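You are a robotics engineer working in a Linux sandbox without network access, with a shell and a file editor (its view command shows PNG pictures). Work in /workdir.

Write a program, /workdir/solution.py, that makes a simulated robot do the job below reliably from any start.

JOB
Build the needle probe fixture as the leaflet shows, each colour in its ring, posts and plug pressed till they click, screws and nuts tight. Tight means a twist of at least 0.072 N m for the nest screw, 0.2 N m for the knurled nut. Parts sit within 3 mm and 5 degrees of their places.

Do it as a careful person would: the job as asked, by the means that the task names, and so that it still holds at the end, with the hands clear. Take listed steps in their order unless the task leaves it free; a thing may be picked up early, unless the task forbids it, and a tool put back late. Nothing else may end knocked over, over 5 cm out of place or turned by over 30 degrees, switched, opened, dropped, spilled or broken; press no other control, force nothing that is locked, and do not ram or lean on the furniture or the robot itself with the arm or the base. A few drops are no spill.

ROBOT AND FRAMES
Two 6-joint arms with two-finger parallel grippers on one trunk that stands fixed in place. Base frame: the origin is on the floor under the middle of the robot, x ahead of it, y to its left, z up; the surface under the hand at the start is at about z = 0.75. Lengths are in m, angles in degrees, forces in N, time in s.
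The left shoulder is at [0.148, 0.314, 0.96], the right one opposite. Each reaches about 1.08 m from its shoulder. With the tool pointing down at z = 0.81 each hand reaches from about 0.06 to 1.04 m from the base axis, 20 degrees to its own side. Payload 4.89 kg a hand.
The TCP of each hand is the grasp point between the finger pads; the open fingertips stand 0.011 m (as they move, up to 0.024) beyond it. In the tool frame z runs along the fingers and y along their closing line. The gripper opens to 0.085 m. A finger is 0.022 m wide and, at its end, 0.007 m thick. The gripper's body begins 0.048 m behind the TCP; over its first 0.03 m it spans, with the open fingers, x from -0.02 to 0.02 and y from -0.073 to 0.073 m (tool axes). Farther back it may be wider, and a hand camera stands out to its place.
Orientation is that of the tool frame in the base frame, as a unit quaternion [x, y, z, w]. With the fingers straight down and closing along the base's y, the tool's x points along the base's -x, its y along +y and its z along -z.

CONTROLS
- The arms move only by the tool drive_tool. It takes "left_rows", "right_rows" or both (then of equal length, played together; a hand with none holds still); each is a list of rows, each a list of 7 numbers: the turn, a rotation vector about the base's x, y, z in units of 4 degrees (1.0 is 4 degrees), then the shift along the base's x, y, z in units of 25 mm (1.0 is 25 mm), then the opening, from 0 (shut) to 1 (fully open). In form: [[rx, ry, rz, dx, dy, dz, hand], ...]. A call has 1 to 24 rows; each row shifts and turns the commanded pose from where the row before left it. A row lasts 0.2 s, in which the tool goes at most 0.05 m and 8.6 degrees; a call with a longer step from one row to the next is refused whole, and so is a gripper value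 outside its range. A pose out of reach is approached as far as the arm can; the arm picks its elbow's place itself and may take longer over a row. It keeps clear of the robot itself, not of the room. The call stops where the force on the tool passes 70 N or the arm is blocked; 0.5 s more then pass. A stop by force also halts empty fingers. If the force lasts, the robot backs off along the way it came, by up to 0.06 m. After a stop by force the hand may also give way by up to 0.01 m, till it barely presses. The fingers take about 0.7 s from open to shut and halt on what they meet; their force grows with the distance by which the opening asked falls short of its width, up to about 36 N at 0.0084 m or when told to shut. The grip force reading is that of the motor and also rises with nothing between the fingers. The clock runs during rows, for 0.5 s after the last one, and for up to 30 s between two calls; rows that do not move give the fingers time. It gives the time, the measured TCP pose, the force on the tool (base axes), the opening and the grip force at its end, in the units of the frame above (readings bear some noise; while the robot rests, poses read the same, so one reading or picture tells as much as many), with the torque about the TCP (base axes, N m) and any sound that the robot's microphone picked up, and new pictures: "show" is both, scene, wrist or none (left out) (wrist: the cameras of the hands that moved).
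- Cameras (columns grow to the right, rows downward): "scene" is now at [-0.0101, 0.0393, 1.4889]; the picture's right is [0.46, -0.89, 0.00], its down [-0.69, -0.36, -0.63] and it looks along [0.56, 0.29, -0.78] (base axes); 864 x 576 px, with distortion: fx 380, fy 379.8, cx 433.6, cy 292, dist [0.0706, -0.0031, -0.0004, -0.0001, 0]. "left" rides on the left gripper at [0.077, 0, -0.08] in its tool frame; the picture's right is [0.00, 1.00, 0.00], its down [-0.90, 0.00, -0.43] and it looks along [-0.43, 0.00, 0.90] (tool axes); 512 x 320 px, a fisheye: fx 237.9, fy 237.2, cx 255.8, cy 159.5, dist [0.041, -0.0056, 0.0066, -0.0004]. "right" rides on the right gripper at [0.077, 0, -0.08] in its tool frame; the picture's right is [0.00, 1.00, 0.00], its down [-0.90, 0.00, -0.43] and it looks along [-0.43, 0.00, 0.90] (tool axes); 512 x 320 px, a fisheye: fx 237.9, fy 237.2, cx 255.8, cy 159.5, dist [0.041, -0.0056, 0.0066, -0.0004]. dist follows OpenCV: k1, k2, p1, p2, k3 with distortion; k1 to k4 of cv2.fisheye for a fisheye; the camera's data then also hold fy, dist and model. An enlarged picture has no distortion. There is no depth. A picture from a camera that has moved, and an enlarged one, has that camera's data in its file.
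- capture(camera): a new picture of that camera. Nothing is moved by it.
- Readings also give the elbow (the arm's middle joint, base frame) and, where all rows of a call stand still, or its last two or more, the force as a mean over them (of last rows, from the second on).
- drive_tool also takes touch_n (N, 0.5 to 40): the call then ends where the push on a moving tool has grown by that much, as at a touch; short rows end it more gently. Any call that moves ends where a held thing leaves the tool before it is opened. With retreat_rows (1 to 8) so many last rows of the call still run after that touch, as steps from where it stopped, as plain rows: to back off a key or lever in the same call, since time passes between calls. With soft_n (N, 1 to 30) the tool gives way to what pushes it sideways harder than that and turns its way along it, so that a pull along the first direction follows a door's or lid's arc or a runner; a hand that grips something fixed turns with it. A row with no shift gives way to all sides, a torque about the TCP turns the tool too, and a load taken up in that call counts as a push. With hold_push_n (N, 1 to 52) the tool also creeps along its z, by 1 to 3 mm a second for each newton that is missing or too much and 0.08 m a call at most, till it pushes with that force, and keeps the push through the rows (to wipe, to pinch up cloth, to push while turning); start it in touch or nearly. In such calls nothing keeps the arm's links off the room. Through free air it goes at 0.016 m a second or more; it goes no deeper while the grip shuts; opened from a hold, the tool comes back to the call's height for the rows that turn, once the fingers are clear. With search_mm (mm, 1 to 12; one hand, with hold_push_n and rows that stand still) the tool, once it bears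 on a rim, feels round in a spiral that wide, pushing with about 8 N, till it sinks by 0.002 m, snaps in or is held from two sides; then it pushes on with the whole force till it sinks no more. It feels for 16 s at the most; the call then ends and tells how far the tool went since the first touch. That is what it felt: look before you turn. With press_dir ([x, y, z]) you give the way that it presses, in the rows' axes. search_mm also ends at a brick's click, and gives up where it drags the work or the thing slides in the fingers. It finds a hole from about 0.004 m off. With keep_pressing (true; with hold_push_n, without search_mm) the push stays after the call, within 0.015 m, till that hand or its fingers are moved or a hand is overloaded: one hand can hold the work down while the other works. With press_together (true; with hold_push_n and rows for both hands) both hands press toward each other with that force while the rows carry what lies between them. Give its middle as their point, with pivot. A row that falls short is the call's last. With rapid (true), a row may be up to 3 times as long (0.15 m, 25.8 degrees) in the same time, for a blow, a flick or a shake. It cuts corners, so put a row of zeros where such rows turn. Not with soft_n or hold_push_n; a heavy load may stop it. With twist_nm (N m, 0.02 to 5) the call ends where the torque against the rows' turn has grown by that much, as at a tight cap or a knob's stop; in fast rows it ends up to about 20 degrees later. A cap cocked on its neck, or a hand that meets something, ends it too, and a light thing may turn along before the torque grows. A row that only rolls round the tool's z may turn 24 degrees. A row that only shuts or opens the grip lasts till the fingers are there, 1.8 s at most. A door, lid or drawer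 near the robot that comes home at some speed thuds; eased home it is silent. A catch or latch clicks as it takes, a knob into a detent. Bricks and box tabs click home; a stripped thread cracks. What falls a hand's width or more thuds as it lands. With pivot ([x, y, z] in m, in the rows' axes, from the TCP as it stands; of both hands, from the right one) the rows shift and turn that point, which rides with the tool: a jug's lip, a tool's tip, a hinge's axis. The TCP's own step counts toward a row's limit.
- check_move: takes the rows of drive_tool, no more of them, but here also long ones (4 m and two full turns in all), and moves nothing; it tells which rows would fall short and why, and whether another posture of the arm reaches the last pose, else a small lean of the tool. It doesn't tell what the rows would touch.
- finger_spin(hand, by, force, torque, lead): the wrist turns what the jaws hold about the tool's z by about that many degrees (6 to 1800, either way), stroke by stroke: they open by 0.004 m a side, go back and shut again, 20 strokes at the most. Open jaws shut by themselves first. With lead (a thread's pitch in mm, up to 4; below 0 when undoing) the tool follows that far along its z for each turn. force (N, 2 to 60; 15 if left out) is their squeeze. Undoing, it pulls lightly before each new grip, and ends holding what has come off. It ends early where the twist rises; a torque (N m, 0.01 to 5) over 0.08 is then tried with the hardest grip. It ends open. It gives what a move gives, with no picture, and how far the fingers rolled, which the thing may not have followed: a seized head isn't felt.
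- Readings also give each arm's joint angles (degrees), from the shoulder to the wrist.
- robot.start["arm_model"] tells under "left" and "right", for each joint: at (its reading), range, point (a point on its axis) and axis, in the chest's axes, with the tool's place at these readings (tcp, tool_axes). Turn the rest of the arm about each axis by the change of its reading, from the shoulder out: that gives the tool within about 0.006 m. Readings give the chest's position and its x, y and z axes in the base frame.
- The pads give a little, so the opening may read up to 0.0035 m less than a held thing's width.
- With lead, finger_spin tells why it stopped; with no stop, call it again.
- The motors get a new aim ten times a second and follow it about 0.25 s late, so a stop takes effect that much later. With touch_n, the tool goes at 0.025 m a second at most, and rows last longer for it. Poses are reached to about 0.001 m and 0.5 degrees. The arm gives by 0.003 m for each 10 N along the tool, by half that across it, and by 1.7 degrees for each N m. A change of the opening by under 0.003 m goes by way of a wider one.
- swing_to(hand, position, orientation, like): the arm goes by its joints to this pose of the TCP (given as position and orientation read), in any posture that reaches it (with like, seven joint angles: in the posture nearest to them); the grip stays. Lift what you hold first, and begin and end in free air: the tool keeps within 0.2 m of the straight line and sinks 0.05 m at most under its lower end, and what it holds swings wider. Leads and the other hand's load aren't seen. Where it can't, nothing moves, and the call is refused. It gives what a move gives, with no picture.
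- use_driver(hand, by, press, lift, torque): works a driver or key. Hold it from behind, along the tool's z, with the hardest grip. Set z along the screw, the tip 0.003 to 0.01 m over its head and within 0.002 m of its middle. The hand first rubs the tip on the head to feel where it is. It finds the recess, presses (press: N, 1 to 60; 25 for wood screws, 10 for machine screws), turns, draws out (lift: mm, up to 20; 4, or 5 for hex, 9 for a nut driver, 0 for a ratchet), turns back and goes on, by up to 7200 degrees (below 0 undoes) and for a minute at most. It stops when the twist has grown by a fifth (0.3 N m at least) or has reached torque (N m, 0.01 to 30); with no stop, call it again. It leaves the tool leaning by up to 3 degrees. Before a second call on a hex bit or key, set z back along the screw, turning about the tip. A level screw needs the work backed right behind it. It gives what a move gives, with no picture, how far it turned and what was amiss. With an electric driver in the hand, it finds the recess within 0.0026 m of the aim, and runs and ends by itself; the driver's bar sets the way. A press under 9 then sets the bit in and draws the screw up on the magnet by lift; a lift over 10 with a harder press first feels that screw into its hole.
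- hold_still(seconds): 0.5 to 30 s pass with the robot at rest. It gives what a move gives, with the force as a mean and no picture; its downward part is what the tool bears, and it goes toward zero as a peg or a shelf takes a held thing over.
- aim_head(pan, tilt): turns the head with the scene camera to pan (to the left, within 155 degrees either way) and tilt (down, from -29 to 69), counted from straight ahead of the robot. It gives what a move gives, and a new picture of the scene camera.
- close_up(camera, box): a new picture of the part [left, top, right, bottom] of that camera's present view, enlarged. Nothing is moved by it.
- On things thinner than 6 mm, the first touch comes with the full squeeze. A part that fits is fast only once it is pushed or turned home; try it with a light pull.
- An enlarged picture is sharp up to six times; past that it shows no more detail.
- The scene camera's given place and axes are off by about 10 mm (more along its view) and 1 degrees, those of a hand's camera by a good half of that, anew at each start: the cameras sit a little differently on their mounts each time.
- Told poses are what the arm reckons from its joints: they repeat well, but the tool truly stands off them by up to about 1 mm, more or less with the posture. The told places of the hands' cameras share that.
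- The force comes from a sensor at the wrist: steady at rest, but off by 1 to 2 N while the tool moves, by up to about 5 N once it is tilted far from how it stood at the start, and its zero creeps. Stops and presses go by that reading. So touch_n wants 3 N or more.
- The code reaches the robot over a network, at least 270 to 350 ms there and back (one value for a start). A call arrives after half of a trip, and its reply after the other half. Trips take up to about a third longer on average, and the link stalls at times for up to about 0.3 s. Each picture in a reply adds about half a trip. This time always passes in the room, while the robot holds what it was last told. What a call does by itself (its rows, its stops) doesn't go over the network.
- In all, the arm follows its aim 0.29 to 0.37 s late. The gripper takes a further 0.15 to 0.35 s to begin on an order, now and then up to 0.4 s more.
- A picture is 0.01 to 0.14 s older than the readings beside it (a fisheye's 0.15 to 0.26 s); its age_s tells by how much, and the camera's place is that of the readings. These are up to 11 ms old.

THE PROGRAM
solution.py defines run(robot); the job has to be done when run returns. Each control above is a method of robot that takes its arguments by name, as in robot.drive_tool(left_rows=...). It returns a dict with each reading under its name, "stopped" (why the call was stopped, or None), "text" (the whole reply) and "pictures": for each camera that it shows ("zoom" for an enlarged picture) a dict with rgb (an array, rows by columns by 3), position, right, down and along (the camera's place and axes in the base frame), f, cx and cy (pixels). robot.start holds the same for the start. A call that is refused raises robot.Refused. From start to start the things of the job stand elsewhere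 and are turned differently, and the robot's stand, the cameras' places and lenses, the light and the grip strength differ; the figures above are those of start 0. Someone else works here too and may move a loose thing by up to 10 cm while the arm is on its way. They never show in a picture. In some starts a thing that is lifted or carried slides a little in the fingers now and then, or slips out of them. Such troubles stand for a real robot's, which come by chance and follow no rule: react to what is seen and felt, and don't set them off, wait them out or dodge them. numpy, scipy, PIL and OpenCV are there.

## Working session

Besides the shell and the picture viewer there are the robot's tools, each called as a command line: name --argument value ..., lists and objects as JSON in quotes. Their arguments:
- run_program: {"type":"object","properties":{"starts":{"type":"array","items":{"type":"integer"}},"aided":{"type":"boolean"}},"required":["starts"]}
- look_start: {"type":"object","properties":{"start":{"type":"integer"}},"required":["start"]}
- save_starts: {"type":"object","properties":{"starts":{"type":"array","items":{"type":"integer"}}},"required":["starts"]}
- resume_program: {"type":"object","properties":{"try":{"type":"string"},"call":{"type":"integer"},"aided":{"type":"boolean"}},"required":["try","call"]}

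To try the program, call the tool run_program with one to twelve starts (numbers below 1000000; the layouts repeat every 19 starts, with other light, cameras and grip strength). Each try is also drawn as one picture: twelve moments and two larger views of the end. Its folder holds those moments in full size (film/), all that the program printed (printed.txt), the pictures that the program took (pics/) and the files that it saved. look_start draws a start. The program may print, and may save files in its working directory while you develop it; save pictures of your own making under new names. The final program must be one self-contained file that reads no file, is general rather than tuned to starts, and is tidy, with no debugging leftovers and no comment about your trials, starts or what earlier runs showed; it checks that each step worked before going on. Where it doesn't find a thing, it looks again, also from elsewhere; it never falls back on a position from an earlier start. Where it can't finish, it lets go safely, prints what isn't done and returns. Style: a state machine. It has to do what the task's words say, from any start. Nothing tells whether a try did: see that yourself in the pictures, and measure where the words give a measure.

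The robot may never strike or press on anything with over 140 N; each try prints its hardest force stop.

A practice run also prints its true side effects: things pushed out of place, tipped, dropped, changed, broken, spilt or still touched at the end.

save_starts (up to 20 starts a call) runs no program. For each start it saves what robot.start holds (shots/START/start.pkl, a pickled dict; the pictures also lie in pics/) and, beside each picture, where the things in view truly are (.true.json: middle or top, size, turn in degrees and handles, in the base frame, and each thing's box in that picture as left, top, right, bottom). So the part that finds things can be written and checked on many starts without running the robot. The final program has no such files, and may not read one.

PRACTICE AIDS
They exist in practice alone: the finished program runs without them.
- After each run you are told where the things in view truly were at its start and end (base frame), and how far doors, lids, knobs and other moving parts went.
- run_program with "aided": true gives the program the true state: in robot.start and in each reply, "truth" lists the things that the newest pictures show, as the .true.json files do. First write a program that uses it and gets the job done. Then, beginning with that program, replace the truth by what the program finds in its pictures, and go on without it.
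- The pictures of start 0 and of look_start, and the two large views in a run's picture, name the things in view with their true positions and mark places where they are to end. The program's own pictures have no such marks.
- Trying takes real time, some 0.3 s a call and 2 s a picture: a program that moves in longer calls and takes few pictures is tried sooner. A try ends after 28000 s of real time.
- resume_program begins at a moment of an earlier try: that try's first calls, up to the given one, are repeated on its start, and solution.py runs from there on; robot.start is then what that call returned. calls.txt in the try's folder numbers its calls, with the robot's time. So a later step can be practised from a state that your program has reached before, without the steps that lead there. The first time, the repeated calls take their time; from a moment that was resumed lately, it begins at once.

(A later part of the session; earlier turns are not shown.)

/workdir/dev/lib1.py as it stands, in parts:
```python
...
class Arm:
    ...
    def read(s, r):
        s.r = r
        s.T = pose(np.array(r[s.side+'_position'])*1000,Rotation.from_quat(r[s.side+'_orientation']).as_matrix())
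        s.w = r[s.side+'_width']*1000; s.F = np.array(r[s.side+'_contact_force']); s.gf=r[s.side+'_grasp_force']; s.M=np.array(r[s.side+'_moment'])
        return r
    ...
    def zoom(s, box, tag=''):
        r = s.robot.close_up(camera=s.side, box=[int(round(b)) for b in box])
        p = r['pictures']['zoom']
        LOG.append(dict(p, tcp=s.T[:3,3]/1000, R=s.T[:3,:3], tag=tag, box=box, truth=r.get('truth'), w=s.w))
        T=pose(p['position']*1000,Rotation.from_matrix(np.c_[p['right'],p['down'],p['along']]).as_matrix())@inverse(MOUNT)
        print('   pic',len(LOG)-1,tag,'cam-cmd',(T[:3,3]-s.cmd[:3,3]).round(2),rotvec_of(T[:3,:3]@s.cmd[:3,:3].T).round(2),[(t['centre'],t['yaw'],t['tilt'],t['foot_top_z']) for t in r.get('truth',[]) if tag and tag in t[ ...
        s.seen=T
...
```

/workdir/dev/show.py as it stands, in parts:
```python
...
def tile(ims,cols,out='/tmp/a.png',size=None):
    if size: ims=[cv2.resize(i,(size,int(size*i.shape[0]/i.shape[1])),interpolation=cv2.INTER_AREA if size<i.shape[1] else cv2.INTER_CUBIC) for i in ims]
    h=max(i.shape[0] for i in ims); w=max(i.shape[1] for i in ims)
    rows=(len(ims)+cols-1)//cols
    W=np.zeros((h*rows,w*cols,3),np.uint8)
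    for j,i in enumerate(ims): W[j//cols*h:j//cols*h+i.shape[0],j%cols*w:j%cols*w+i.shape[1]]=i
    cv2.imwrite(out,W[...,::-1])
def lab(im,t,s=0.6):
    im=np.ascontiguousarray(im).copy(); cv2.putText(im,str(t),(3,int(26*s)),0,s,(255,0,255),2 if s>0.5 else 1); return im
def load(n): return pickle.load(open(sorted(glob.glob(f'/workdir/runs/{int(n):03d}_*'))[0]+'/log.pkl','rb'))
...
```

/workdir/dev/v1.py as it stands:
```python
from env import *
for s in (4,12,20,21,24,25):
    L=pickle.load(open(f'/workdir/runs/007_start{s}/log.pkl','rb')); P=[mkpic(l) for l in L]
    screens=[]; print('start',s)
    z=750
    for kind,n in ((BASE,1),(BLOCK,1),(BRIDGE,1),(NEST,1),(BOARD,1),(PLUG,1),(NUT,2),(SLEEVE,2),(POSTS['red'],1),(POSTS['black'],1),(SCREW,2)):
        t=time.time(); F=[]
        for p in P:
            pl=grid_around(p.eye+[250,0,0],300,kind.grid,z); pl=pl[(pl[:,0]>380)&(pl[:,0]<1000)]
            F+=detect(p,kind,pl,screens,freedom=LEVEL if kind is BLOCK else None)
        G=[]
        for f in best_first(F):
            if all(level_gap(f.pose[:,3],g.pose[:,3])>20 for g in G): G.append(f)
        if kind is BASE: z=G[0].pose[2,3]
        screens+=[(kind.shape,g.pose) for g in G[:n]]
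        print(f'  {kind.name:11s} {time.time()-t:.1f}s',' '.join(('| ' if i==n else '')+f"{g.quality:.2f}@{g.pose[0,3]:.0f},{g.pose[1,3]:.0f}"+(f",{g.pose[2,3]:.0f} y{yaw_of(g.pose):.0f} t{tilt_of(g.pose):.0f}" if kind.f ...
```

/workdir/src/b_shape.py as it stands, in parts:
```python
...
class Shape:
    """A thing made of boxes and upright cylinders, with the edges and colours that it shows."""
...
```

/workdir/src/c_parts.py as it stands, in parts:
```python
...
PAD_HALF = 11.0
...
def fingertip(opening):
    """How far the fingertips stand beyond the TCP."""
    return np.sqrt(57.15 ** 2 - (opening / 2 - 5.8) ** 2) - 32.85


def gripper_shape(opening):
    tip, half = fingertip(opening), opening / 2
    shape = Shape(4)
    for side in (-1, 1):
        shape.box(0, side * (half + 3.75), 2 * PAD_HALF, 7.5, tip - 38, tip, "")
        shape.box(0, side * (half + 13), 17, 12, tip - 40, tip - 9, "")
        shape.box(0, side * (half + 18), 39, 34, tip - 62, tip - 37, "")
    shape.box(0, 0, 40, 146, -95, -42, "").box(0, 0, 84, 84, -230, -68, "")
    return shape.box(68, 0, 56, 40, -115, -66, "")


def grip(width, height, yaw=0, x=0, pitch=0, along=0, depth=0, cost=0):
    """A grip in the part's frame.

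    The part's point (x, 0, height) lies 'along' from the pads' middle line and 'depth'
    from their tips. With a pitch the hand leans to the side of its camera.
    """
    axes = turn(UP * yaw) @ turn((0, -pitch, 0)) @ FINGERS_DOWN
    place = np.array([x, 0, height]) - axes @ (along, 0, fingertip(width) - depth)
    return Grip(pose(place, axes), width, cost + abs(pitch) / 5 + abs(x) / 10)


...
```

```bash
cd /workdir; cat dev/lib1.py; cat dev/show.py; cat dev/truth.py
```

```text
import pickle, time
LOG=[]
MOUNT=pose([76.89,-0.21,-79.46],Rotation.from_matrix([[-0.0004,-0.9029,-0.4299],[1,-0.0001,-0.0008],[0.0007,-0.4299,0.9029]]).as_matrix())
def join(yaw,tilt=(0,0,0)): return turn(tilt)@turn(UP*yaw)@FINGERS_DOWN
def split(R,mid=0):
    t=swing(-UP,R[:,2]); return wrap(yaw_of(turn(-t)@R@FINGERS_DOWN)-mid)+mid,t
def tip(w): return 24.3-57.15+np.sqrt(57.15**2-(w/2-5.8)**2)
class Arm:
    def __init__(s, robot, side):
        s.robot, s.side = robot, side
        s.read(robot.start); s.open = min(1.0, s.w/85); s.cmd=s.T.copy()
        if s.gf>5: s.open=0.0
    def read(s, r):
        s.r = r
        s.T = pose(np.array(r[s.side+'_position'])*1000,Rotation.from_quat(r[s.side+'_orientation']).as_matrix())
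        s.w = r[s.side+'_width']*1000; s.F = np.array(r[s.side+'_contact_force']); s.gf=r[s.side+'_grasp_force']; s.M=np.array(r[s.side+'_moment'])
        return r
    def mid(s): return s.r[s.side+'_joint angles'][0]*(-1 if s.side=='left' else 1)
    def play(s,Ts,ws=None,tag='go',**kw):
        rows=[]
        for i,T in enumerate(Ts):
            if ws is not None: s.open=float(np.clip(ws[i]/85,0,1))
            rows.append([*map(float,rotvec_of(T[:3,:3]@s.cmd[:3,:3].T)/4),*map(float,(T[:3,3]-s.cmd[:3,3])/25),s.open]); s.cmd=T
        rows=np.round(rows,6).tolist()
        while rows:
            r = s.read(s.robot.drive_tool(**{s.side+'_rows': rows[:24]}, **kw)); rows = rows[24:]
            if r['stopped']: break
        s.say(tag)
        if r['stopped'] or 'hold_push_n' in kw: s.cmd=s.T.copy()
        return r
    def go(s, T, w=None, step=40, n=1, rest=0, **kw):
        if w is not None: s.open = float(np.clip(w/85,0,1))
        y0,t0=split(s.cmd[:3,:3],s.mid()); y1,t1=split(T[:3,:3],s.mid()); d=T[:3,3]-s.cmd[:3,3]
        n = int(max(n, np.ceil(np.linalg.norm(d)/step), np.ceil((abs(y1-y0)+np.linalg.norm(t1-t0))/8.0)))
        return s.play([pose(s.cmd[:3,3]+d*k/n,join(y0+(y1-y0)*k/n,t0+(t1-t0)*k/n)) for k in range(1,n+1)]+[T]*rest,**kw)
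    def up(s,d,**kw): return s.go(shifted(s.cmd,UP*d),**kw)
    def still(s,n=1,w=None,**kw):
        if w is not None: s.open = float(np.clip(w/85,0,1))
        return s.play([s.cmd]*n,tag='still',**kw)
    def call(s,name,**kw):
        s.read(getattr(s.robot,name)(**kw)); s.say(name); s.cmd=s.T.copy(); s.open=min(1,s.w/85)
    def say(s, tag):
        r=s.r
        extra=[l for l in r['text'].split('\n') if not l.startswith(('left_','right_','chest','head','time_s','left joints','right joints'))]
        print(f"{r['time_s']:.1f} {tag} {np.round(s.T[:3,3],1)} e{np.round(s.T[:3,3]-s.cmd[:3,3],1)} w{s.w:.1f} g{s.gf} F{s.F} M{s.M}", ('STOP:'+r['stopped']) if r['stopped'] else '', extra or '')
    def zoom(s, box, tag=''):
        r = s.robot.close_up(camera=s.side, box=[int(round(b)) for b in box])
        p = r['pictures']['zoom']
        LOG.append(dict(p, tcp=s.T[:3,3]/1000, R=s.T[:3,:3], tag=tag, box=box, truth=r.get('truth'), w=s.w))
        T=pose(p['position']*1000,Rotation.from_matrix(np.c_[p['right'],p['down'],p['along']]).as_matrix())@inverse(MOUNT)
        print('   pic',len(LOG)-1,tag,'cam-cmd',(T[:3,3]-s.cmd[:3,3]).round(2),rotvec_of(T[:3,:3]@s.cmd[:3,:3].T).round(2),[(t['centre'],t['yaw'],t['tilt'],t['foot_top_z']) for t in r.get('truth',[]) if tag and tag in t['name']])
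        s.seen=T
    def zoom_at(s,P,half,tag=''):
        v=apply(inverse(s.T@MOUNT),P); r = np.hypot(v[0],v[1]); t=np.arctan2(r,v[2])
        u=np.array([256,160])+238*t*(1+0.041*t*t)*v[:2]/max(r,1e-9)
        h=min(159,max(238*half/np.linalg.norm(v),20)); u=np.clip(u,[h,h],[512-h,320-h])
        return s.zoom([u[0]-h,u[1]-h,u[0]+h,u[1]+h],tag)
def dump(): pickle.dump(LOG,open('log.pkl','wb'))
Z=749.3
BASE=pose([680.4,349.5,Z+13],yaw=-89.9)
def tool(p,yaw,w,tilt=(0,0,0),off=0):
    R=join(yaw,tilt); return pose(np.array(p)-R@[off,0,tip(w)],R)
def high(T,z=900): return shifted(T,UP*(z-T[2,3]))
import pickle,sys,glob,numpy as np,cv2
def tile(ims,cols,out='/tmp/a.png',size=None):
    if size: ims=[cv2.resize(i,(size,int(size*i.shape[0]/i.shape[1])),interpolation=cv2.INTER_AREA if size<i.shape[1] else cv2.INTER_CUBIC) for i in ims]
    h=max(i.shape[0] for i in ims); w=max(i.shape[1] for i in ims)
    rows=(len(ims)+cols-1)//cols
    W=np.zeros((h*rows,w*cols,3),np.uint8)
    for j,i in enumerate(ims): W[j//cols*h:j//cols*h+i.shape[0],j%cols*w:j%cols*w+i.shape[1]]=i
    cv2.imwrite(out,W[...,::-1])
def lab(im,t,s=0.6):
    im=np.ascontiguousarray(im).copy(); cv2.putText(im,str(t),(3,int(26*s)),0,s,(255,0,255),2 if s>0.5 else 1); return im
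def load(n): return pickle.load(open(sorted(glob.glob(f'/workdir/runs/{int(n):03d}_*'))[0]+'/log.pkl','rb'))
if __name__=='__main__':
    L=load(sys.argv[1]); idx=eval(sys.argv[2]) if sys.argv[2]!='all' else range(len(L))
    tile([lab(L[i]['rgb'],f"{i} {L[i]['tag']}") for i in idx],int(sys.argv[3]),size=int(sys.argv[4]))
import json,glob,pickle
import numpy as np
def things(s):
    out={}
    for c in ('scene','left','right'):
        for t in json.load(open(f'/workdir/shots/{s}/pics/000_{c}.true.json'))['things']:
            out[(t['name'],tuple(t['centre']))]=t
    return list(out.values())
if __name__=='__main__':
    sizes={}
    for s in range(19):
        d=pickle.load(open(f'/workdir/shots/{s}/start.pkl','rb'))
        T=things(s)
        print(s,'L',d['left_position'],'R',d['right_position'],'head',d['head pan, tilt'])
        line=[]
        for t in T:
            sizes.setdefault(t['name'],set()).add(tuple(t['size']))
            if 'needle' in t['name'] and not t['name'].startswith('white'): continue
            line.append(f"{t['name'].split()[-1] if 'post' not in t['name'] else t['name'].split()[0]}({t['centre'][0]:.2f},{t['centre'][1]:.2f},z{t['foot_top_z'][0]:.3f}"+(f",{t['yaw']:.0f}" if t['size'][0]!=t['size'][1] or 'needle' in t['name'] else '')+(f",TILT{t['tilt']}" if t['tilt'] else '')+")")
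        print('   ',' '.join(line).replace(',z0.750',''))
    print(sizes)
```

```bash
cd /workdir/dev; python3 show.py 007_start4 "[0,1,2,3,4,5]" 3 512; ls -la /tmp/a.png; ls ../runs/007_start4
```

```text
-rw-r--r-- 1 agent agent 3259339 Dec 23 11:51 /tmp/a.png
calls.txt
film
film.png
log.pkl
pics
printed.txt
solution.pyTraceback (most recent call last):
  File "/workdir/dev/show.py", line 13, in <module>
    L=load(sys.argv[1]); idx=eval(sys.argv[2]) if sys.argv[2]!='all' else range(len(L))
  File "/workdir/dev/show.py", line 11, in load
    def load(n): return pickle.load(open(sorted(glob.glob(f'/workdir/runs/{int(n):03d}_*'))[0]+'/log.pkl','rb'))
                                                                           ~~~^^^
ValueError: invalid literal for int() with base 10: '007_start4'
```

```bash
cd /workdir/dev; python3 - <<'E'
import re
s=open('show.py').read()
s=s.replace("def load(n): return pickle.load(open(sorted(glob.glob(f'/workdir/runs/{int(n):03d}_*'))[0]+'/log.pkl','rb'))",
"def rundir(n):\n    n=str(n); a,_,b=n.partition('_')\n    return sorted(glob.glob(f'/workdir/runs/{int(a):03d}_'+('start'+b.replace('start','') if b else '*')))[0]\ndef load(n): return pickle.load(open(rundir(n)+'/log.pkl','rb'))")
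open('show.py','w').write(s)
E
python3 show.py 7_4 "[0,1,2,3,4,5]" 3 512
```

```text
(no output)
```

View /tmp/a.png

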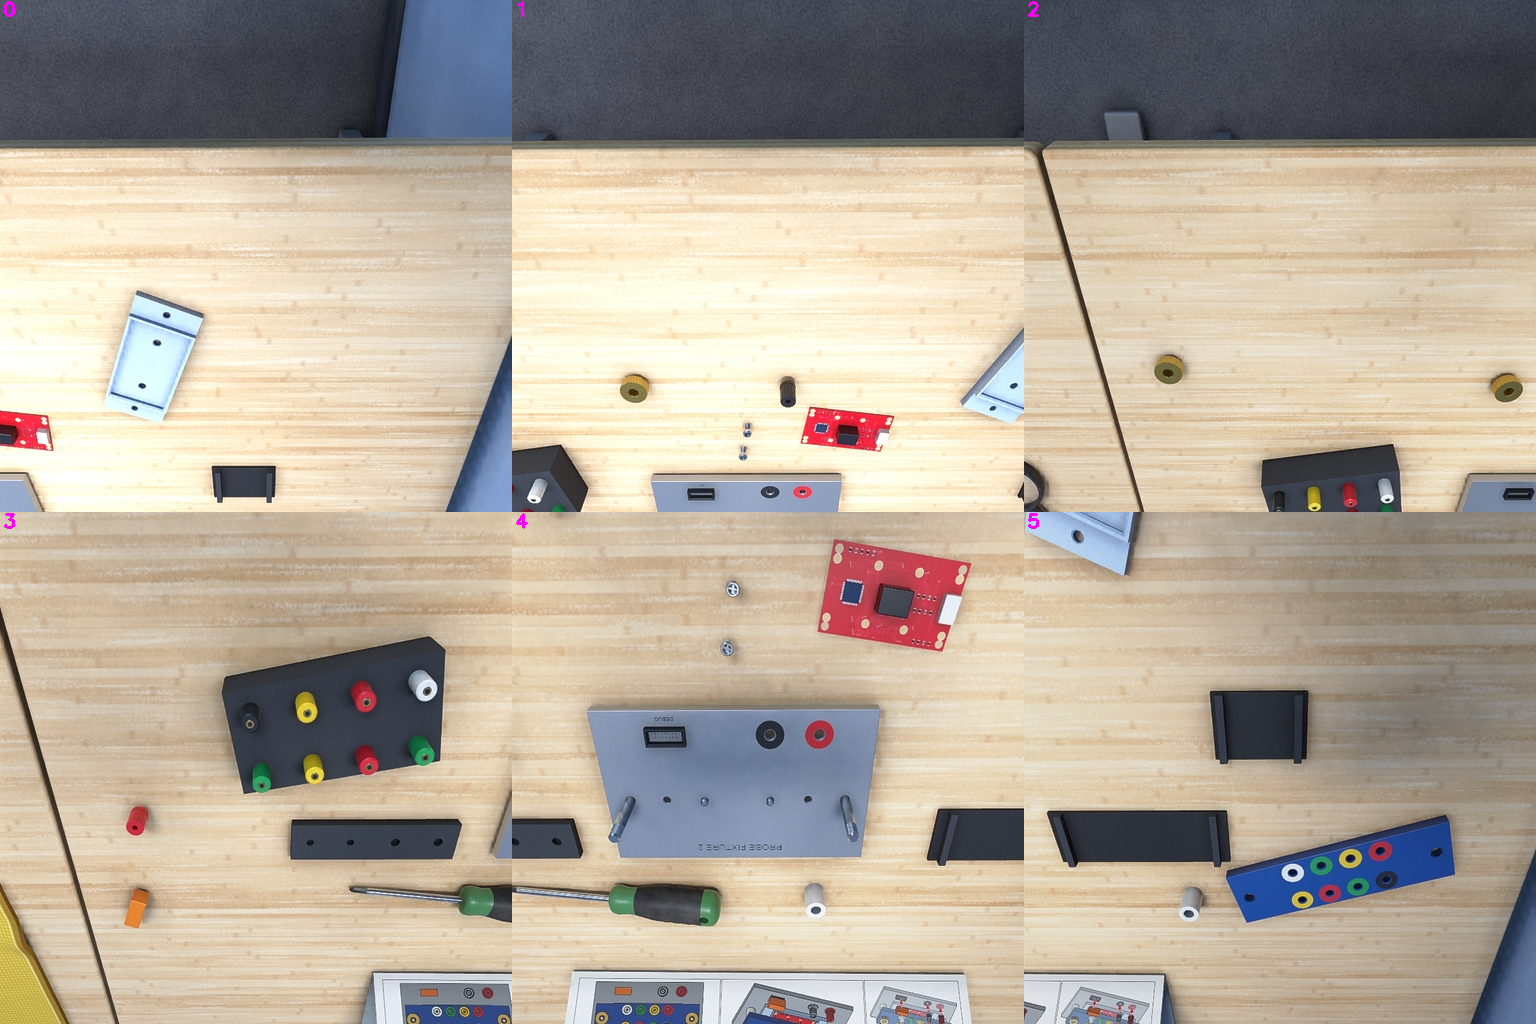

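```bash
cd /workdir; ls runs/002_start0 runs/002_start0/pics runs/003_start0/pics pics | head -100
```

```text
pics:

runs/002_start0:
calls.txt
film
film.png
pics
printed.txt
solution.py

runs/002_start0/pics:
000_left.json
000_left.png
000_right.json
000_right.png
000_scene.json
000_scene.png
001_zoom.json
001_zoom.png
002_zoom.json
002_zoom.png
003_zoom.json
003_zoom.png
004_zoom.json
004_zoom.png
005_zoom.json
005_zoom.png
006_zoom.json
006_zoom.png
007_zoom.json
007_zoom.png
008_zoom.json
008_zoom.png
009_zoom.json
009_zoom.png
010_zoom.json
010_zoom.png
012_zoom.json
012_zoom.png

runs/003_start0/pics:
000_left.json
000_left.png
000_right.json
000_right.png
000_scene.json
000_scene.png
004_left.json
004_left.png
005_zoom.json
005_zoom.png
006_zoom.json
006_zoom.png
007_zoom.json
007_zoom.png
008_zoom.json
008_zoom.png
010_zoom.json
010_zoom.png
013_zoom.json
013_zoom.png
016_zoom.json
016_zoom.png
018_zoom.json
018_zoom.png
020_zoom.json
020_zoom.png
023_zoom.json
023_zoom.png
```

```bash
cd /workdir/dev; python3 - <<'E'
from show import *
F=sorted(glob.glob('/workdir/runs/003_start0/pics/*zoom.png'))
tile([lab(cv2.imread(f)[...,::-1],f[-12:]) for f in F[:6]],3,size=512)
E
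```

```text
(no output)
```

View /tmp/a.png

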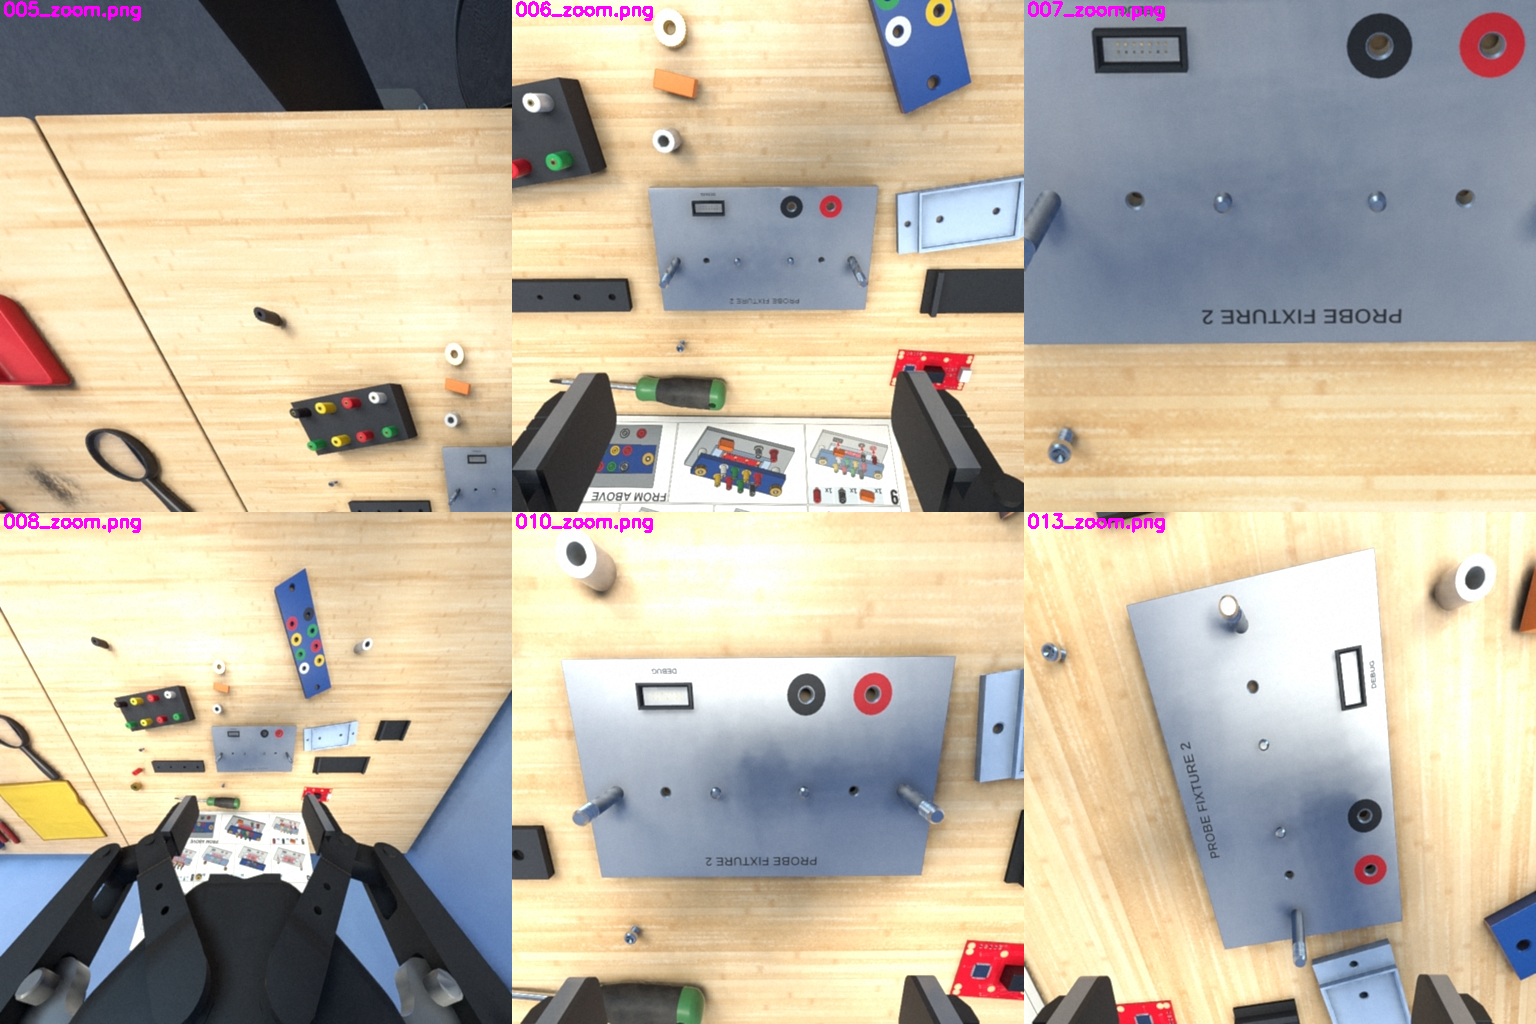

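```bash
cd /workdir/dev; python3 - <<'E'
from show import *
F=sorted(glob.glob('/workdir/runs/002_start0/pics/*zoom.png'))[:2]+sorted(glob.glob('/workdir/runs/003_start0/pics/*zoom.png'))[6:]
tile([lab(cv2.imread(f)[...,::-1],f[-12:]) for f in F[:6]],3,size=560)
E
```

```text
(no output)
```

View /tmp/a.png

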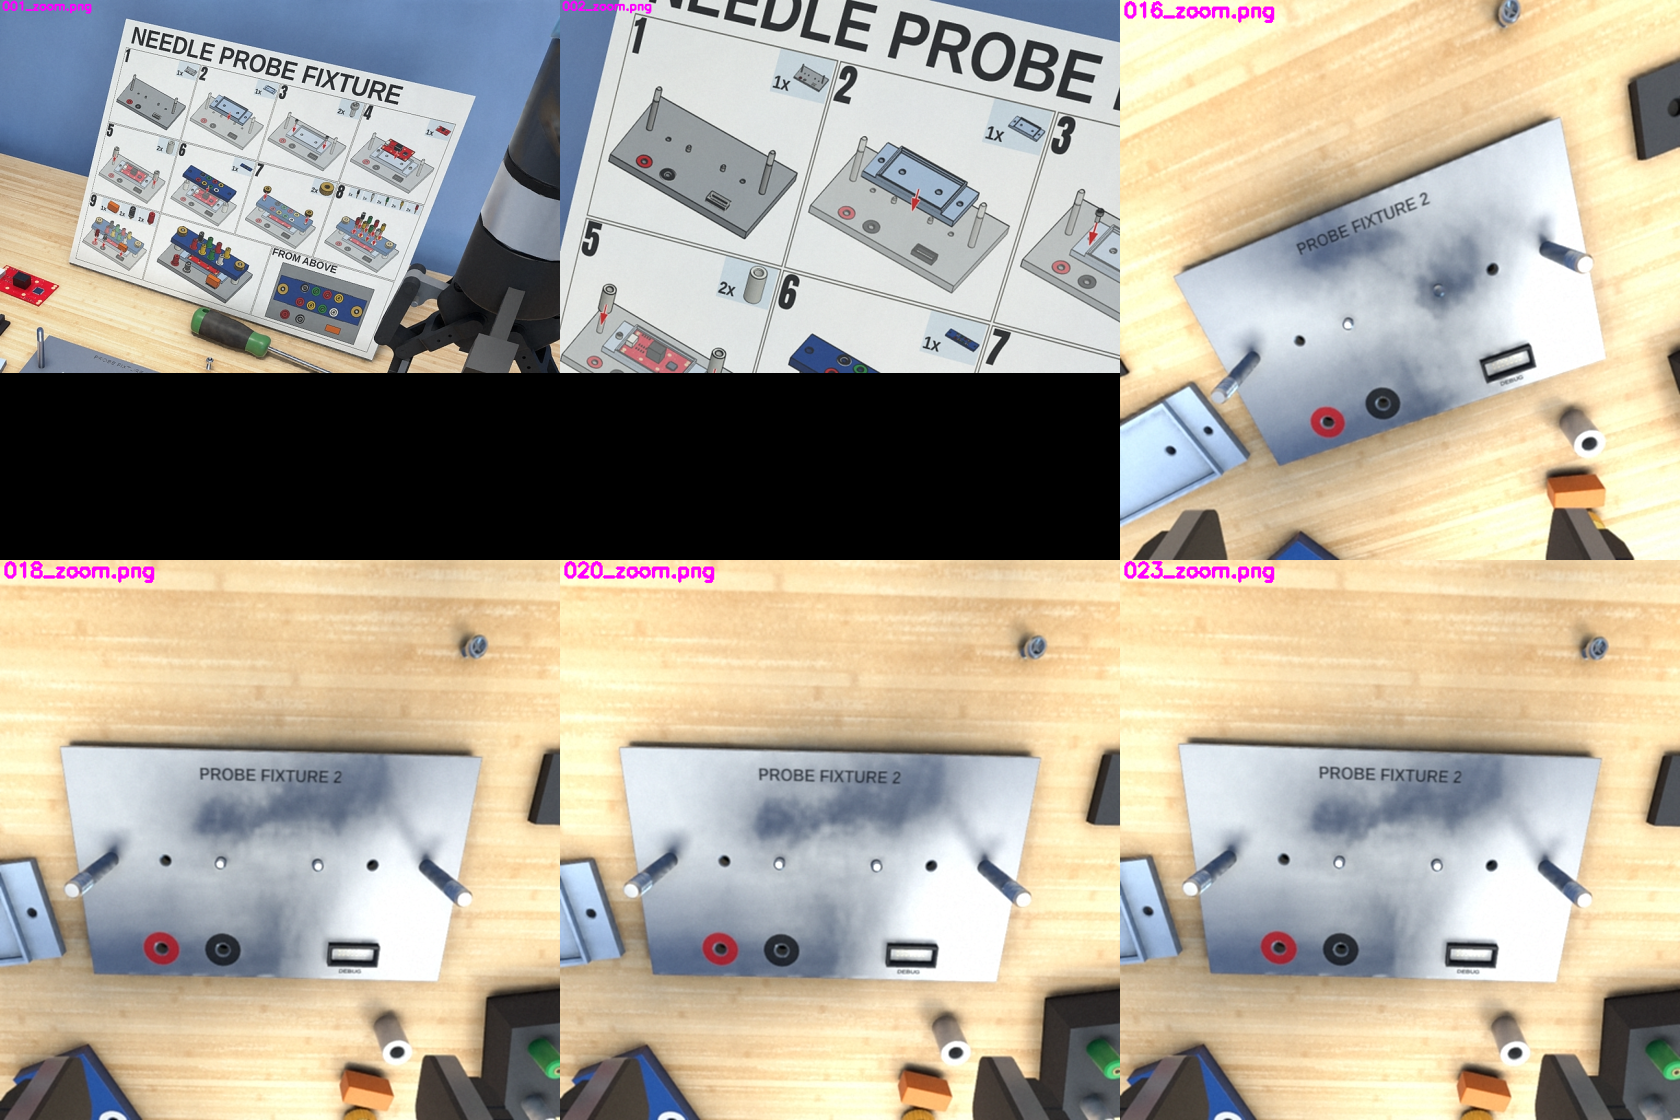

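```bash
cd /workdir; python3 - <<'E'
s=open('src/c_parts.py').read()
old=s[s.index("def gripper_shape(opening):"):s.index("def grip(width")]
new='''def finger_shape(opening):
    tip, half = fingertip(opening), opening / 2
    shape = Shape(4)
    for side in (-1, 1):
        shape.box(0, side * (half + 3.75), 2 * PAD_HALF, 7.5, tip - 38, tip, "")
        shape.box(0, side * (half + 13), 17, 12, tip - 40, tip - 9, "")
        shape.box(0, side * (half + 18), 39, 34, tip - 62, tip - 37, "")
    return shape.box(0, 0, 40, 146, -75, -42, "")


def hand_shape(opening):
    """The fingers with the gripper's body and its camera."""
    return finger_shape(opening).box(0, 0, 84, 100, -230, -68, "").box(68, 0, 56, 40, -115, -66, "")


'''
s=s.replace(old,new)
open('src/c_parts.py','w').write(s)
s=open('dev/env.py').read().replace('gripper_shape','finger_shape'); open('dev/env.py','w').write(s)
E
cd dev; sed -i 's/for s in (4,12,20,21,24,25):/for s in eval(sys.argv[1]):/' v1.py; time python3 v1.py "(4,)"
```

```text
start 4
  base        42.0s 0.86@784,360,751 y-90 t0 | 0.30@942,255
  probe block 4.3s 0.73@717,105 | 0.45@679,98
  bridge      2.3s 0.86@859,773,753 y-73 t1
  nest        20.1s 0.68@561,625,752 y157 t2 | 0.41@523,595
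  board       1.8s 0.84@649,463,752 y-98 t0
  plug        0.9s 0.74@894,-61
  nut         0.6s 0.57@590,260 0.51@567,-51 | 0.21@973,-194
  sleeve      7.6s 0.76@885,427 0.74@889,637 | 0.35@843,730
  red post    0.9s 0.79@798,-45 | 0.30@726,423
  black post  1.8s 0.80@587,403 | 0.48@727,383
  screw       6.5s 0.77@854,731 0.74@884,740 | 0.71@641,363
real	1m29.971s
user	1m33.964s
sys	0m0.743s
```

```bash
cd /workdir; sed -n '/^def run/,$p' runs/006_start0/solution.py; cut -c1-170 runs/006_start0/printed.txt | head -50; df -h /workdir | tail -1; grep -n -B4 -A2 "left the tool" runs/009_start19/printed.txt | cut -c1-220
```

```text
def run(robot):
    L=Arm(robot,'left'); L.open=6/85
    H=apply(BASE,[56,0,0]); tl=turn(UP*-90)@[0,-15,0]
    L.still(w=12.5)
    L.zoom_at(H+UP*12,20,'screw'); L.cmd=L.seen
    z=12.0; a=0
    for k in range(40):
        T0=tool(H+UP*z,-90,9,tl,8.5)
        back=np.linspace(a,22,7)[1:]; fw=np.linspace(22,-22,7)[1:]
        Ts=[L.cmd]+[turned(T0,UP*b,H) for b in back]; Ts.append(Ts[-1]); ws=[12.5]*7+[4.5]
        z=max(8.8,z-0.8*44/360)
        Ts+=[turned(T0,UP*b,H) for b in fw]; ws+=[4.5]*6; a=-22
        r=L.play(Ts,ws)
        if k%6==5 or k==0 or abs(L.M[2])>0.07: L.zoom_at(H+UP*12,20,'screw')
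        if r['stopped'] or abs(L.M[2])>0.09: break
    dump()
96.5 still [680.7 292.  798.2] e[-0.1  0.  -1.1] w12.0 g0.1 F[ 0.3 -0.7  0.2] M[ 0.11  0.05 -0.01]  
   pic 0 screw cam-cmd [ 0.37  0.01 -0.86] [-0.1  -0.1  -0.09] [([0.68, 0.294, 0.77], 72.0, 0, [0.762, 0.778])]
101.9 go [679.8 291.9 799.3] e[ 0.   0.2 -0.7] w8.8 g12.3 F[ 0.7  2.  -0.2] M[ 0.15  0.   -0.01]  
   pic 1 screw cam-cmd [ 0.35 -0.42 -0.43] [ 0.11 -0.24 -0.31] [([0.68, 0.294, 0.77], 30.0, 0, [0.762, 0.778])]
107.5 go [679.8 292.1 799.5] e[ 0.   0.4 -0.4] w8.8 g14.4 F[ 0.6  1.7 -0.1] M[ 0.18  0.02 -0.01]  
112.6 go [679.6 291.8 799.3] e[-0.2  0.1 -0.5] w8.8 g14.0 F[-1.1  0.  -0.3] M[0.12 0.03 0.01]  
117.7 go [679.7 291.8 799. ] e[-0.1  0.1 -0.7] w8.8 g13.3 F[-0.4  0.4 -0.5] M[ 0.16  0.04 -0.01]  
122.8 go [679.7 292.1 798.9] e[-0.1  0.4 -0.7] w8.8 g13.9 F[ 0.3  1.7 -0.1] M[ 0.19 -0.02  0.  ]  
127.7 go [679.6 291.7 798.8] e[-0.2 -0.  -0.7] w8.8 g13.6 F[-1.6  0.  -0.1] M[0.1  0.05 0.  ]  
   pic 2 screw cam-cmd [ 0.29 -0.26 -0.41] [-0.12  0.19  0.19] [([0.68, 0.294, 0.77], -179.0, 0, [0.762, 0.778])]
133.4 go [679.6 292.  798.9] e[-0.2  0.3 -0.5] w8.8 g14.4 F[-1.   0.1 -0.3] M[0.12 0.   0.  ]  
138.3 go [679.4 291.5 799.1] e[-0.4 -0.2 -0.2] w8.8 g14.6 F[-1.7  0.2  0.3] M[ 0.18  0.09 -0.02]  
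143.2 go [679.3 291.3 798.8] e[-0.5 -0.4 -0.4] w8.8 g14.5 F[-2.5  0.2  0.4] M[0.14 0.   0.01]  
148.1 go [679.2 291.3 799.1] e[-0.6 -0.4  0. ] w8.8 g13.9 F[-2.1 -0.1 -0.2] M[ 0.07  0.11 -0.01]  
153.2 go [679.5 291.7 798.3] e[-0.3 -0.  -0.7] w8.8 g14.2 F[-1.7  0.4 -0.3] M[ 0.09  0.06 -0.02]  
158.5 go [679.3 291.6 798.3] e[-0.5 -0.1 -0.6] w8.8 g14.1 F[-1.  -0.5 -0.5] M[ 0.12  0.06 -0.01]  
   pic 3 screw cam-cmd [-0.38 -0.28 -0.42] [ 0.03 -0.08 -0.04] [([0.68, 0.294, 0.769], -84.0, 0, [0.761, 0.777])]
163.8 go [679.3 291.8 798.2] e[-0.5  0.1 -0.6] w8.8 g13.8 F[-3.4 -0.3 -0.2] M[0.18 0.05 0.02]  
169.2 go [679.2 291.4 798.1] e[-0.6 -0.3 -0.6] w8.8 g13.5 F[-2.6 -1.   0. ] M[0.16 0.08 0.01]  
174.1 go [679.1 291.3 798.1] e[-0.7 -0.4 -0.5] w8.8 g13.0 F[-3.5 -0.5 -0.7] M[0.09 0.1  0.01]  
179.2 go [679.2 291.5 798.3] e[-0.6 -0.2 -0.2] w8.8 g14.4 F[-3.1 -0.6 -0.1] M[0.12 0.03 0.02]  
184.1 go [679.2 291.7 798. ] e[-0.6 -0.  -0.4] w8.8 g13.0 F[-3.4 -0.9 -0.3] M[ 0.18  0.08 -0.01]  
189.0 go [678.7 291.  797.8] e[-1.1 -0.7 -0.5] w8.8 g14.1 F[-3.  -2.2  0. ] M[ 0.11  0.1  -0.01]  
   pic 4 screw cam-cmd [-0.38 -0.9  -0.23] [-0.12  0.23 -0.23] [([0.68, 0.294, 0.768], 12.0, 0, [0.76, 0.776])]
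194.3 go [678.8 291.7 797.5] e[-1.  -0.  -0.7] w8.8 g13.3 F[-3.  -0.5 -0.4] M[ 0.09  0.1  -0.01]  
199.6 go [678.8 291.6 797.7] e[-1.  -0.1 -0.4] w8.8 g13.5 F[-3.4 -2.  -0.4] M[0.07 0.1  0.  ]  
205.3 go [678.9 291.8 797.6] e[-0.9  0.1 -0.4] w8.8 g13.1 F[-2.4 -1.2 -0.1] M[ 0.18  0.1  -0.01]  
210.6 go [678.9 291.6 797.4] e[-0.9 -0.1 -0.5] w8.8 g13.4 F[-2.  -0.8 -0.2] M[ 0.07 -0.01  0.01]  
215.9 go [678.9 291.4 797.4] e[-0.9 -0.3 -0.4] w8.8 g14.7 F[-2.8 -0.2 -0.2] M[ 0.14  0.11 -0.02]  
221.0 go [679.  291.8 797.4] e[-0.8  0.1 -0.3] w8.8 g13.4 F[-2.  -0.7 -0.2] M[0.14 0.04 0.  ]  
   pic 5 screw cam-cmd [-0.3  -0.22  0.12] [0.   0.13 0.16] [([0.68, 0.294, 0.768], 107.0, 0, [0.76, 0.776])]
226.9 go [678.8 291.7 797.4] e[-1.  -0.  -0.2] w8.8 g16.0 F[-1.6 -0.8 -0.2] M[0.13 0.1  0.  ]  
232.0 go [679.  291.7 797.4] e[-0.8 -0.  -0.1] w8.8 g26.7 F[-2.6 -0.4 -0.4] M[0.04 0.07 0.03]  
237.3 go [678.9 291.9 797.4] e[-0.9  0.2 -0. ] w8.8 g25.8 F[-2.5  0.9  2.8] M[0.16 0.08 0.  ]  
242.8 go [678.8 291.3 797.4] e[-1.  -0.4  0.1] w8.8 g13.5 F[-3.3 -2.4  2.9] M[0.11 0.1  0.  ]  
247.7 go [678.9 291.6 797.4] e[-0.9 -0.1  0.2] w8.8 g16.1 F[-3.  -0.2  2.8] M[0.13 0.08 0.  ]  
253.4 go [678.8 291.5 797.4] e[-1.  -0.2  0.3] w8.8 g18.4 F[-3.6 -2.   3.2] M[0.13 0.08 0.  ]  
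   pic 6 screw cam-cmd [-0.42 -0.4   0.57] [-0.13  0.23  0.08] [([0.679, 0.294, 0.767], -147.0, 0, [0.759, 0.775])]
259.6 go [678.9 291.6 797.4] e[-0.9 -0.1  0.4] w8.8 g26.2 F[-3.2 -0.7  2.5] M[ 0.14 -0.02  0.02]  
265.0 go [678.7 291.6 797.4] e[-1.1 -0.1  0.5] w8.8 g15.3 F[-3.1 -1.3  2.8] M[0.18 0.14 0.01]  
270.5 go [678.6 291.4 797.4] e[-1.2 -0.3  0.6] w8.8 g20.8 F[-4.1 -2.   3.1] M[0.06 0.11 0.01]  
275.8 go [678.8 292.  797.3] e[-1.   0.3  0.5] w8.8 g15.1 F[-3.1  0.   2.2] M[ 0.22 -0.01  0.03]  
281.3 go [678.9 292.2 797.4] e[-0.9  0.5  0.6] w8.8 g13.3 F[-2.7  0.   2.4] M[0.16 0.07 0.04]  
286.6 go [678.8 292.  797.4] e[-1.   0.3  0.6] w8.8 g13.0 F[-2.5  0.   2.9] M[0.16 0.12 0.  ]  
   pic 7 screw cam-cmd [-0.42 -0.05  1.11] [0.02 0.08 0.24] [([0.679, 0.294, 0.767], 58.0, 0, [0.759, 0.775])]
292.6 go [678.8 292.  797.3] e[-1.   0.3  0.5] w8.8 g14.6 F[-2.7 -0.1  2.1] M[0.12 0.1  0.03]  
298.1 go [678.8 291.9 797.4] e[-1.   0.2  0.6] w8.8 g13.4 F[-2.2 -0.2  1.8] M[0.18 0.1  0.02]  
303.6 go [678.8 291.9 797.4] e[-1.   0.2  0.6] w8.8 g14.0 F[-2.2  0.3  2.6] M[0.1  0.05 0.06]  
308.8 go [678.8 292.2 797.3] e[-1.   0.5  0.5] w8.8 g13.0 F[-3.2  0.5  3. ] M[0.22 0.03 0.02]  
/dev/vda        252G  1.8G   80G   3% /
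61-96.3 go [449.8 454.6 899.8] e[-0.3 -0.1 -0.2] w69.9 g0.0 F[ 0.4 -0.4  0.4] M[0.06 0.06 0.02]  
62-97.8 go [450.4 455.  787.3] e[0.3 0.3 0.5] w69.9 g0.1 F[-0.1 -0.9  0.9] M[ 0.11 -0.01  0.  ]  
63-99.4 go [450.1 454.8 772. ] e[0.  0.1 0.2] w69.9 g0.1 F[-0.5 -0.5  0.6] M[ 0.05 -0.07  0.02]  
64-101.5 still [450.1 454.8 772.1] e[0.  0.1 0.3] w55.9 g29.6 F[-0.2  0.4  1. ] M[-0.05 -0.09  0.01]  
65:103.7 go [449.9 454.7 900.7] e[-0.2 -0.   0.7] w0.0 g20.6 F[-0.1 -0.2  0.1] M[ 0.03 -0.01  0.01] STOP:stopped in row 4 (left hand): the held thing left the tool; the commanded pose is now the measured one ['stopped in
66-   pic 8 bridge cam-cmd [ 0.09  0.58 -0.08] [ 0.09 -0.05  0.08] [([0.45, 0.455, 0.756], 24.0, 0, [0.75, 0.762])]
67-108.2 go [679.3 350.  900.9] e[-0.4  0.1  0.9] w0.0 g21.5 F[-0.1 -0.3  0.6] M[ 0.03 -0.01  0.01]  
```

```bash
cd /workdir; sed -n '/^def high/,$p' runs/009_start0/solution.py; python3 - <<'E'
import pickle
d=pickle.load(open('/workdir/shots/0/start.pkl','rb'))
print(d.keys()); print({k:(v if k!='rgb' else v.shape) for k,v in d['pictures']['left'].items()})
E
cat runs/009_start0/pics/$(ls runs/009_start0/pics | grep zoom.json | head -1)
```

```text
def high(T,z=900): return shifted(T,UP*(z-T[2,3]))
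KEYS={(237.9, 255.8): 57}
def run(robot):
    p=robot.start['pictures']['left']; S=KEYS[(p['f'],p['cx'])]
    O=np.zeros(3) if S==0 else np.array([-0.65,0.45,0.3])
    L,Rr=Arm(robot,'left'),Arm(robot,'right')
    Rr.go(pose([450,-450,1080],FINGERS_DOWN))
    t0=time.time()
    def pick(name,P,z,yaw,w,sq=0,tl=(0,0,0),off=0,half=25):
        print('==',name,round(time.time()-t0))
        T=tool(O+[*P,Z+0.4+z],yaw,w,tl,off)
        L.go(high(T),w=w+14); L.go(shifted(T,UP*15)); L.go(T,step=6); L.still(w=sq); L.go(high(T)); L.zoom_at(apply(L.T,[off,0,28]),half,name)
    def over(xy,z,yaw,w,tl=(0,0,0),off=0):
        T=tool(O+apply(BASE,[*xy,z+0.4]),yaw,w,tl,off)
        L.go(high(T)); L.go(T,step=25,rest=1); L.cmd=L.T.copy(); L.go(T); return T
    def leave(name,w,half=25):
        P=apply(L.T,[0,0,24]); L.still(w=w); L.go(high(L.cmd)); L.zoom_at(P,half,name)
    pick('nest',[638.86,541.62],2,-81.6,58,half=80); over((0,0),2+9,-89.9,58); L.up(-10,step=2); leave('nest',70,70)
    if S in (19,38):
        yaw=-90; tl=turn(UP*yaw)@[0,-15,0]
        pick('screw',[668.67,55.61],12.3,yaw,9,6,tl,8.5); over((56,0),22.3,yaw,9,tl,8.5); L.up(-11.5,step=2); L.still(w=12)
        H=apply(BASE,[56,0,0.4])+O; L.zoom_at(H+UP*12,20,'screw'); L.cmd=L.seen
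        z=11.8; a=0
        for k in range(44):
            T0=tool(H+UP*z,-90,9,tl,8.5); g=4.5 if k<22 else 0
            back=np.linspace(a,23,7)[1:]; fw=np.linspace(23,-23,7)[1:]
            Ts=[L.cmd]+[turned(T0,UP*b,H) for b in back]; Ts.append(Ts[-1]); ws=[11.3]*7+[g]
            z=max(8.8,z-0.8*44/360); a=-23
            if k<22: L.play(Ts+[turned(T0,UP*b,H) for b in fw],ws+[g]*6); continue
            L.still(w=11.3); L.go(turned(T0,UP*23,H)); L.still(w=g)
            r=L.play([turned(T0,UP*b,H) for b in fw],**({'twist_nm':0.1} if S==19 else {}),tag='twist')
            if r['stopped'] or abs(L.M[2])>0.07 or k>30: L.still(3); L.zoom_at(H+UP*12,20,'screw')
            if len(LOG)>10: break
        leave('screw',12)
        if S==38:
            T=tool(O+apply(BASE,[0,-70-14,-7]),0,0); L.go(high(T),w=0); L.go(T,step=20)
            for k in range(5): L.go(shifted(L.cmd,[1.5,0,0]),rest=2)
            L.go(T); L.go(high(T)); L.zoom_at(BASE[:3,3],80,'nest')
    else:
        pick('target',[820.45,539.33],5,-94.8,15,half=50); over((0,0),5+16,-89.9,15)
        L.up(-12,step=1,touch_n=4); leave('target',25,60)
        for P,x in (([569.55,268.4],85),([457.6,564.6],-85)):
            pick('sleeve',P,18,0,18); over((x,0),18+62,0,18); L.up(-12,step=2); L.up(-51,step=5); leave('sleeve',26)
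        pick('bridge',[450.71,454.29],2,24.5,56,half=100); over((0,0),2+62,-89.9,56); L.up(-12,step=2);L.up(-21,step=4); leave('bridge',70,100)
        for P,x in (([489.07,279.14],85),([783.6,0.6],-85))[:1 if S else 2]:
            pick('nut',P,5,0,24); over((x,0),5+62,0,24); L.up(-12,step=1,touch_n=4); L.zoom_at(apply(L.T,[0,0,24]),25,'nut')
            for k in range(5):
                L.call('finger_spin',hand='left',by=1800,lead=1.25,torque=0.3); L.zoom_at(apply(L.T,[0,0,24]),25,'nut')
                if 'twist' in L.r['text'] and k>=1: break
            leave('nut',34)
        for P,xy in (([540.6,182.6],(39,-16)),([557.5,76.1],(-39,16))):
            pick('white needle' if xy[0]>0 else 'black needle',P,50,-81,12.5,half=40); over(xy,42+44+4,-90,12.5); L.up(-20,step=2); L.up(-25,step=1.5,touch_n=5); leave('white needle' if xy[0]>0 else 'black needle',19)
        pick('plug',[527.22,280.35],12,-13.7,31.5,half=35); over((50,-52),12+10,0,31.5)
        for d in (-5,-2,-2,-2,-2,-2,-2,-2): L.up(d,step=1)
        L.up(8); leave('plug',40)
        pick('red bind',[728.69,29.55],16,0,14.4); over((-62,-52),16+4,0,14.4)
        for d in (-7,-2,-2,-2,-2,-2,-2,-2): L.up(d,step=1)
        L.up(8); leave('red bind',22)
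    dump(); print('\n'*1500,'real',time.time()-t0)
dict_keys(['stopped', 'text', 'time_s', 'left_position', 'left_orientation', 'left_contact_force', 'left_moment', 'left_width', 'left_grasp_force', 'left_joint angles', 'left_elbow', 'right_position', 'right_orientation', 'right_contact_force', 'right_moment', 'right_width', 'right_grasp_force', 'right_joint angles', 'right_elbow', 'chest position', 'chest axes', 'head pan, tilt', 'pictures', 'arm_model'])
{'position': array([0.3531, 0.5517, 1.1288]), 'right': array([ 0.0015,  1.    , -0.0011]), 'down': array([ 9.026e-01, -9.000e-04,  4.305e-01]), 'along': array([ 0.4305, -0.0016, -0.9026]), 'f': 237.9, 'cx': 255.8, 'cy': 159.5, 'fy': 237.2, 'dist': array([ 0.041 , -0.0056,  0.0066, -0.0004]), 'model': 'fisheye', 'age_s': 0.183, 'rgb': (320, 512, 3)}
{"position": [0.6271, 0.6172, 0.9798], "right": [0.9895, 0.1445, -0.0001], "down": [0.1305, -0.8941, 0.4284], "along": [0.0618, -0.4239, -0.9036], "f": 315.7, "cx": 254.2, "cy": 219.0, "age_s": 0.2}
```

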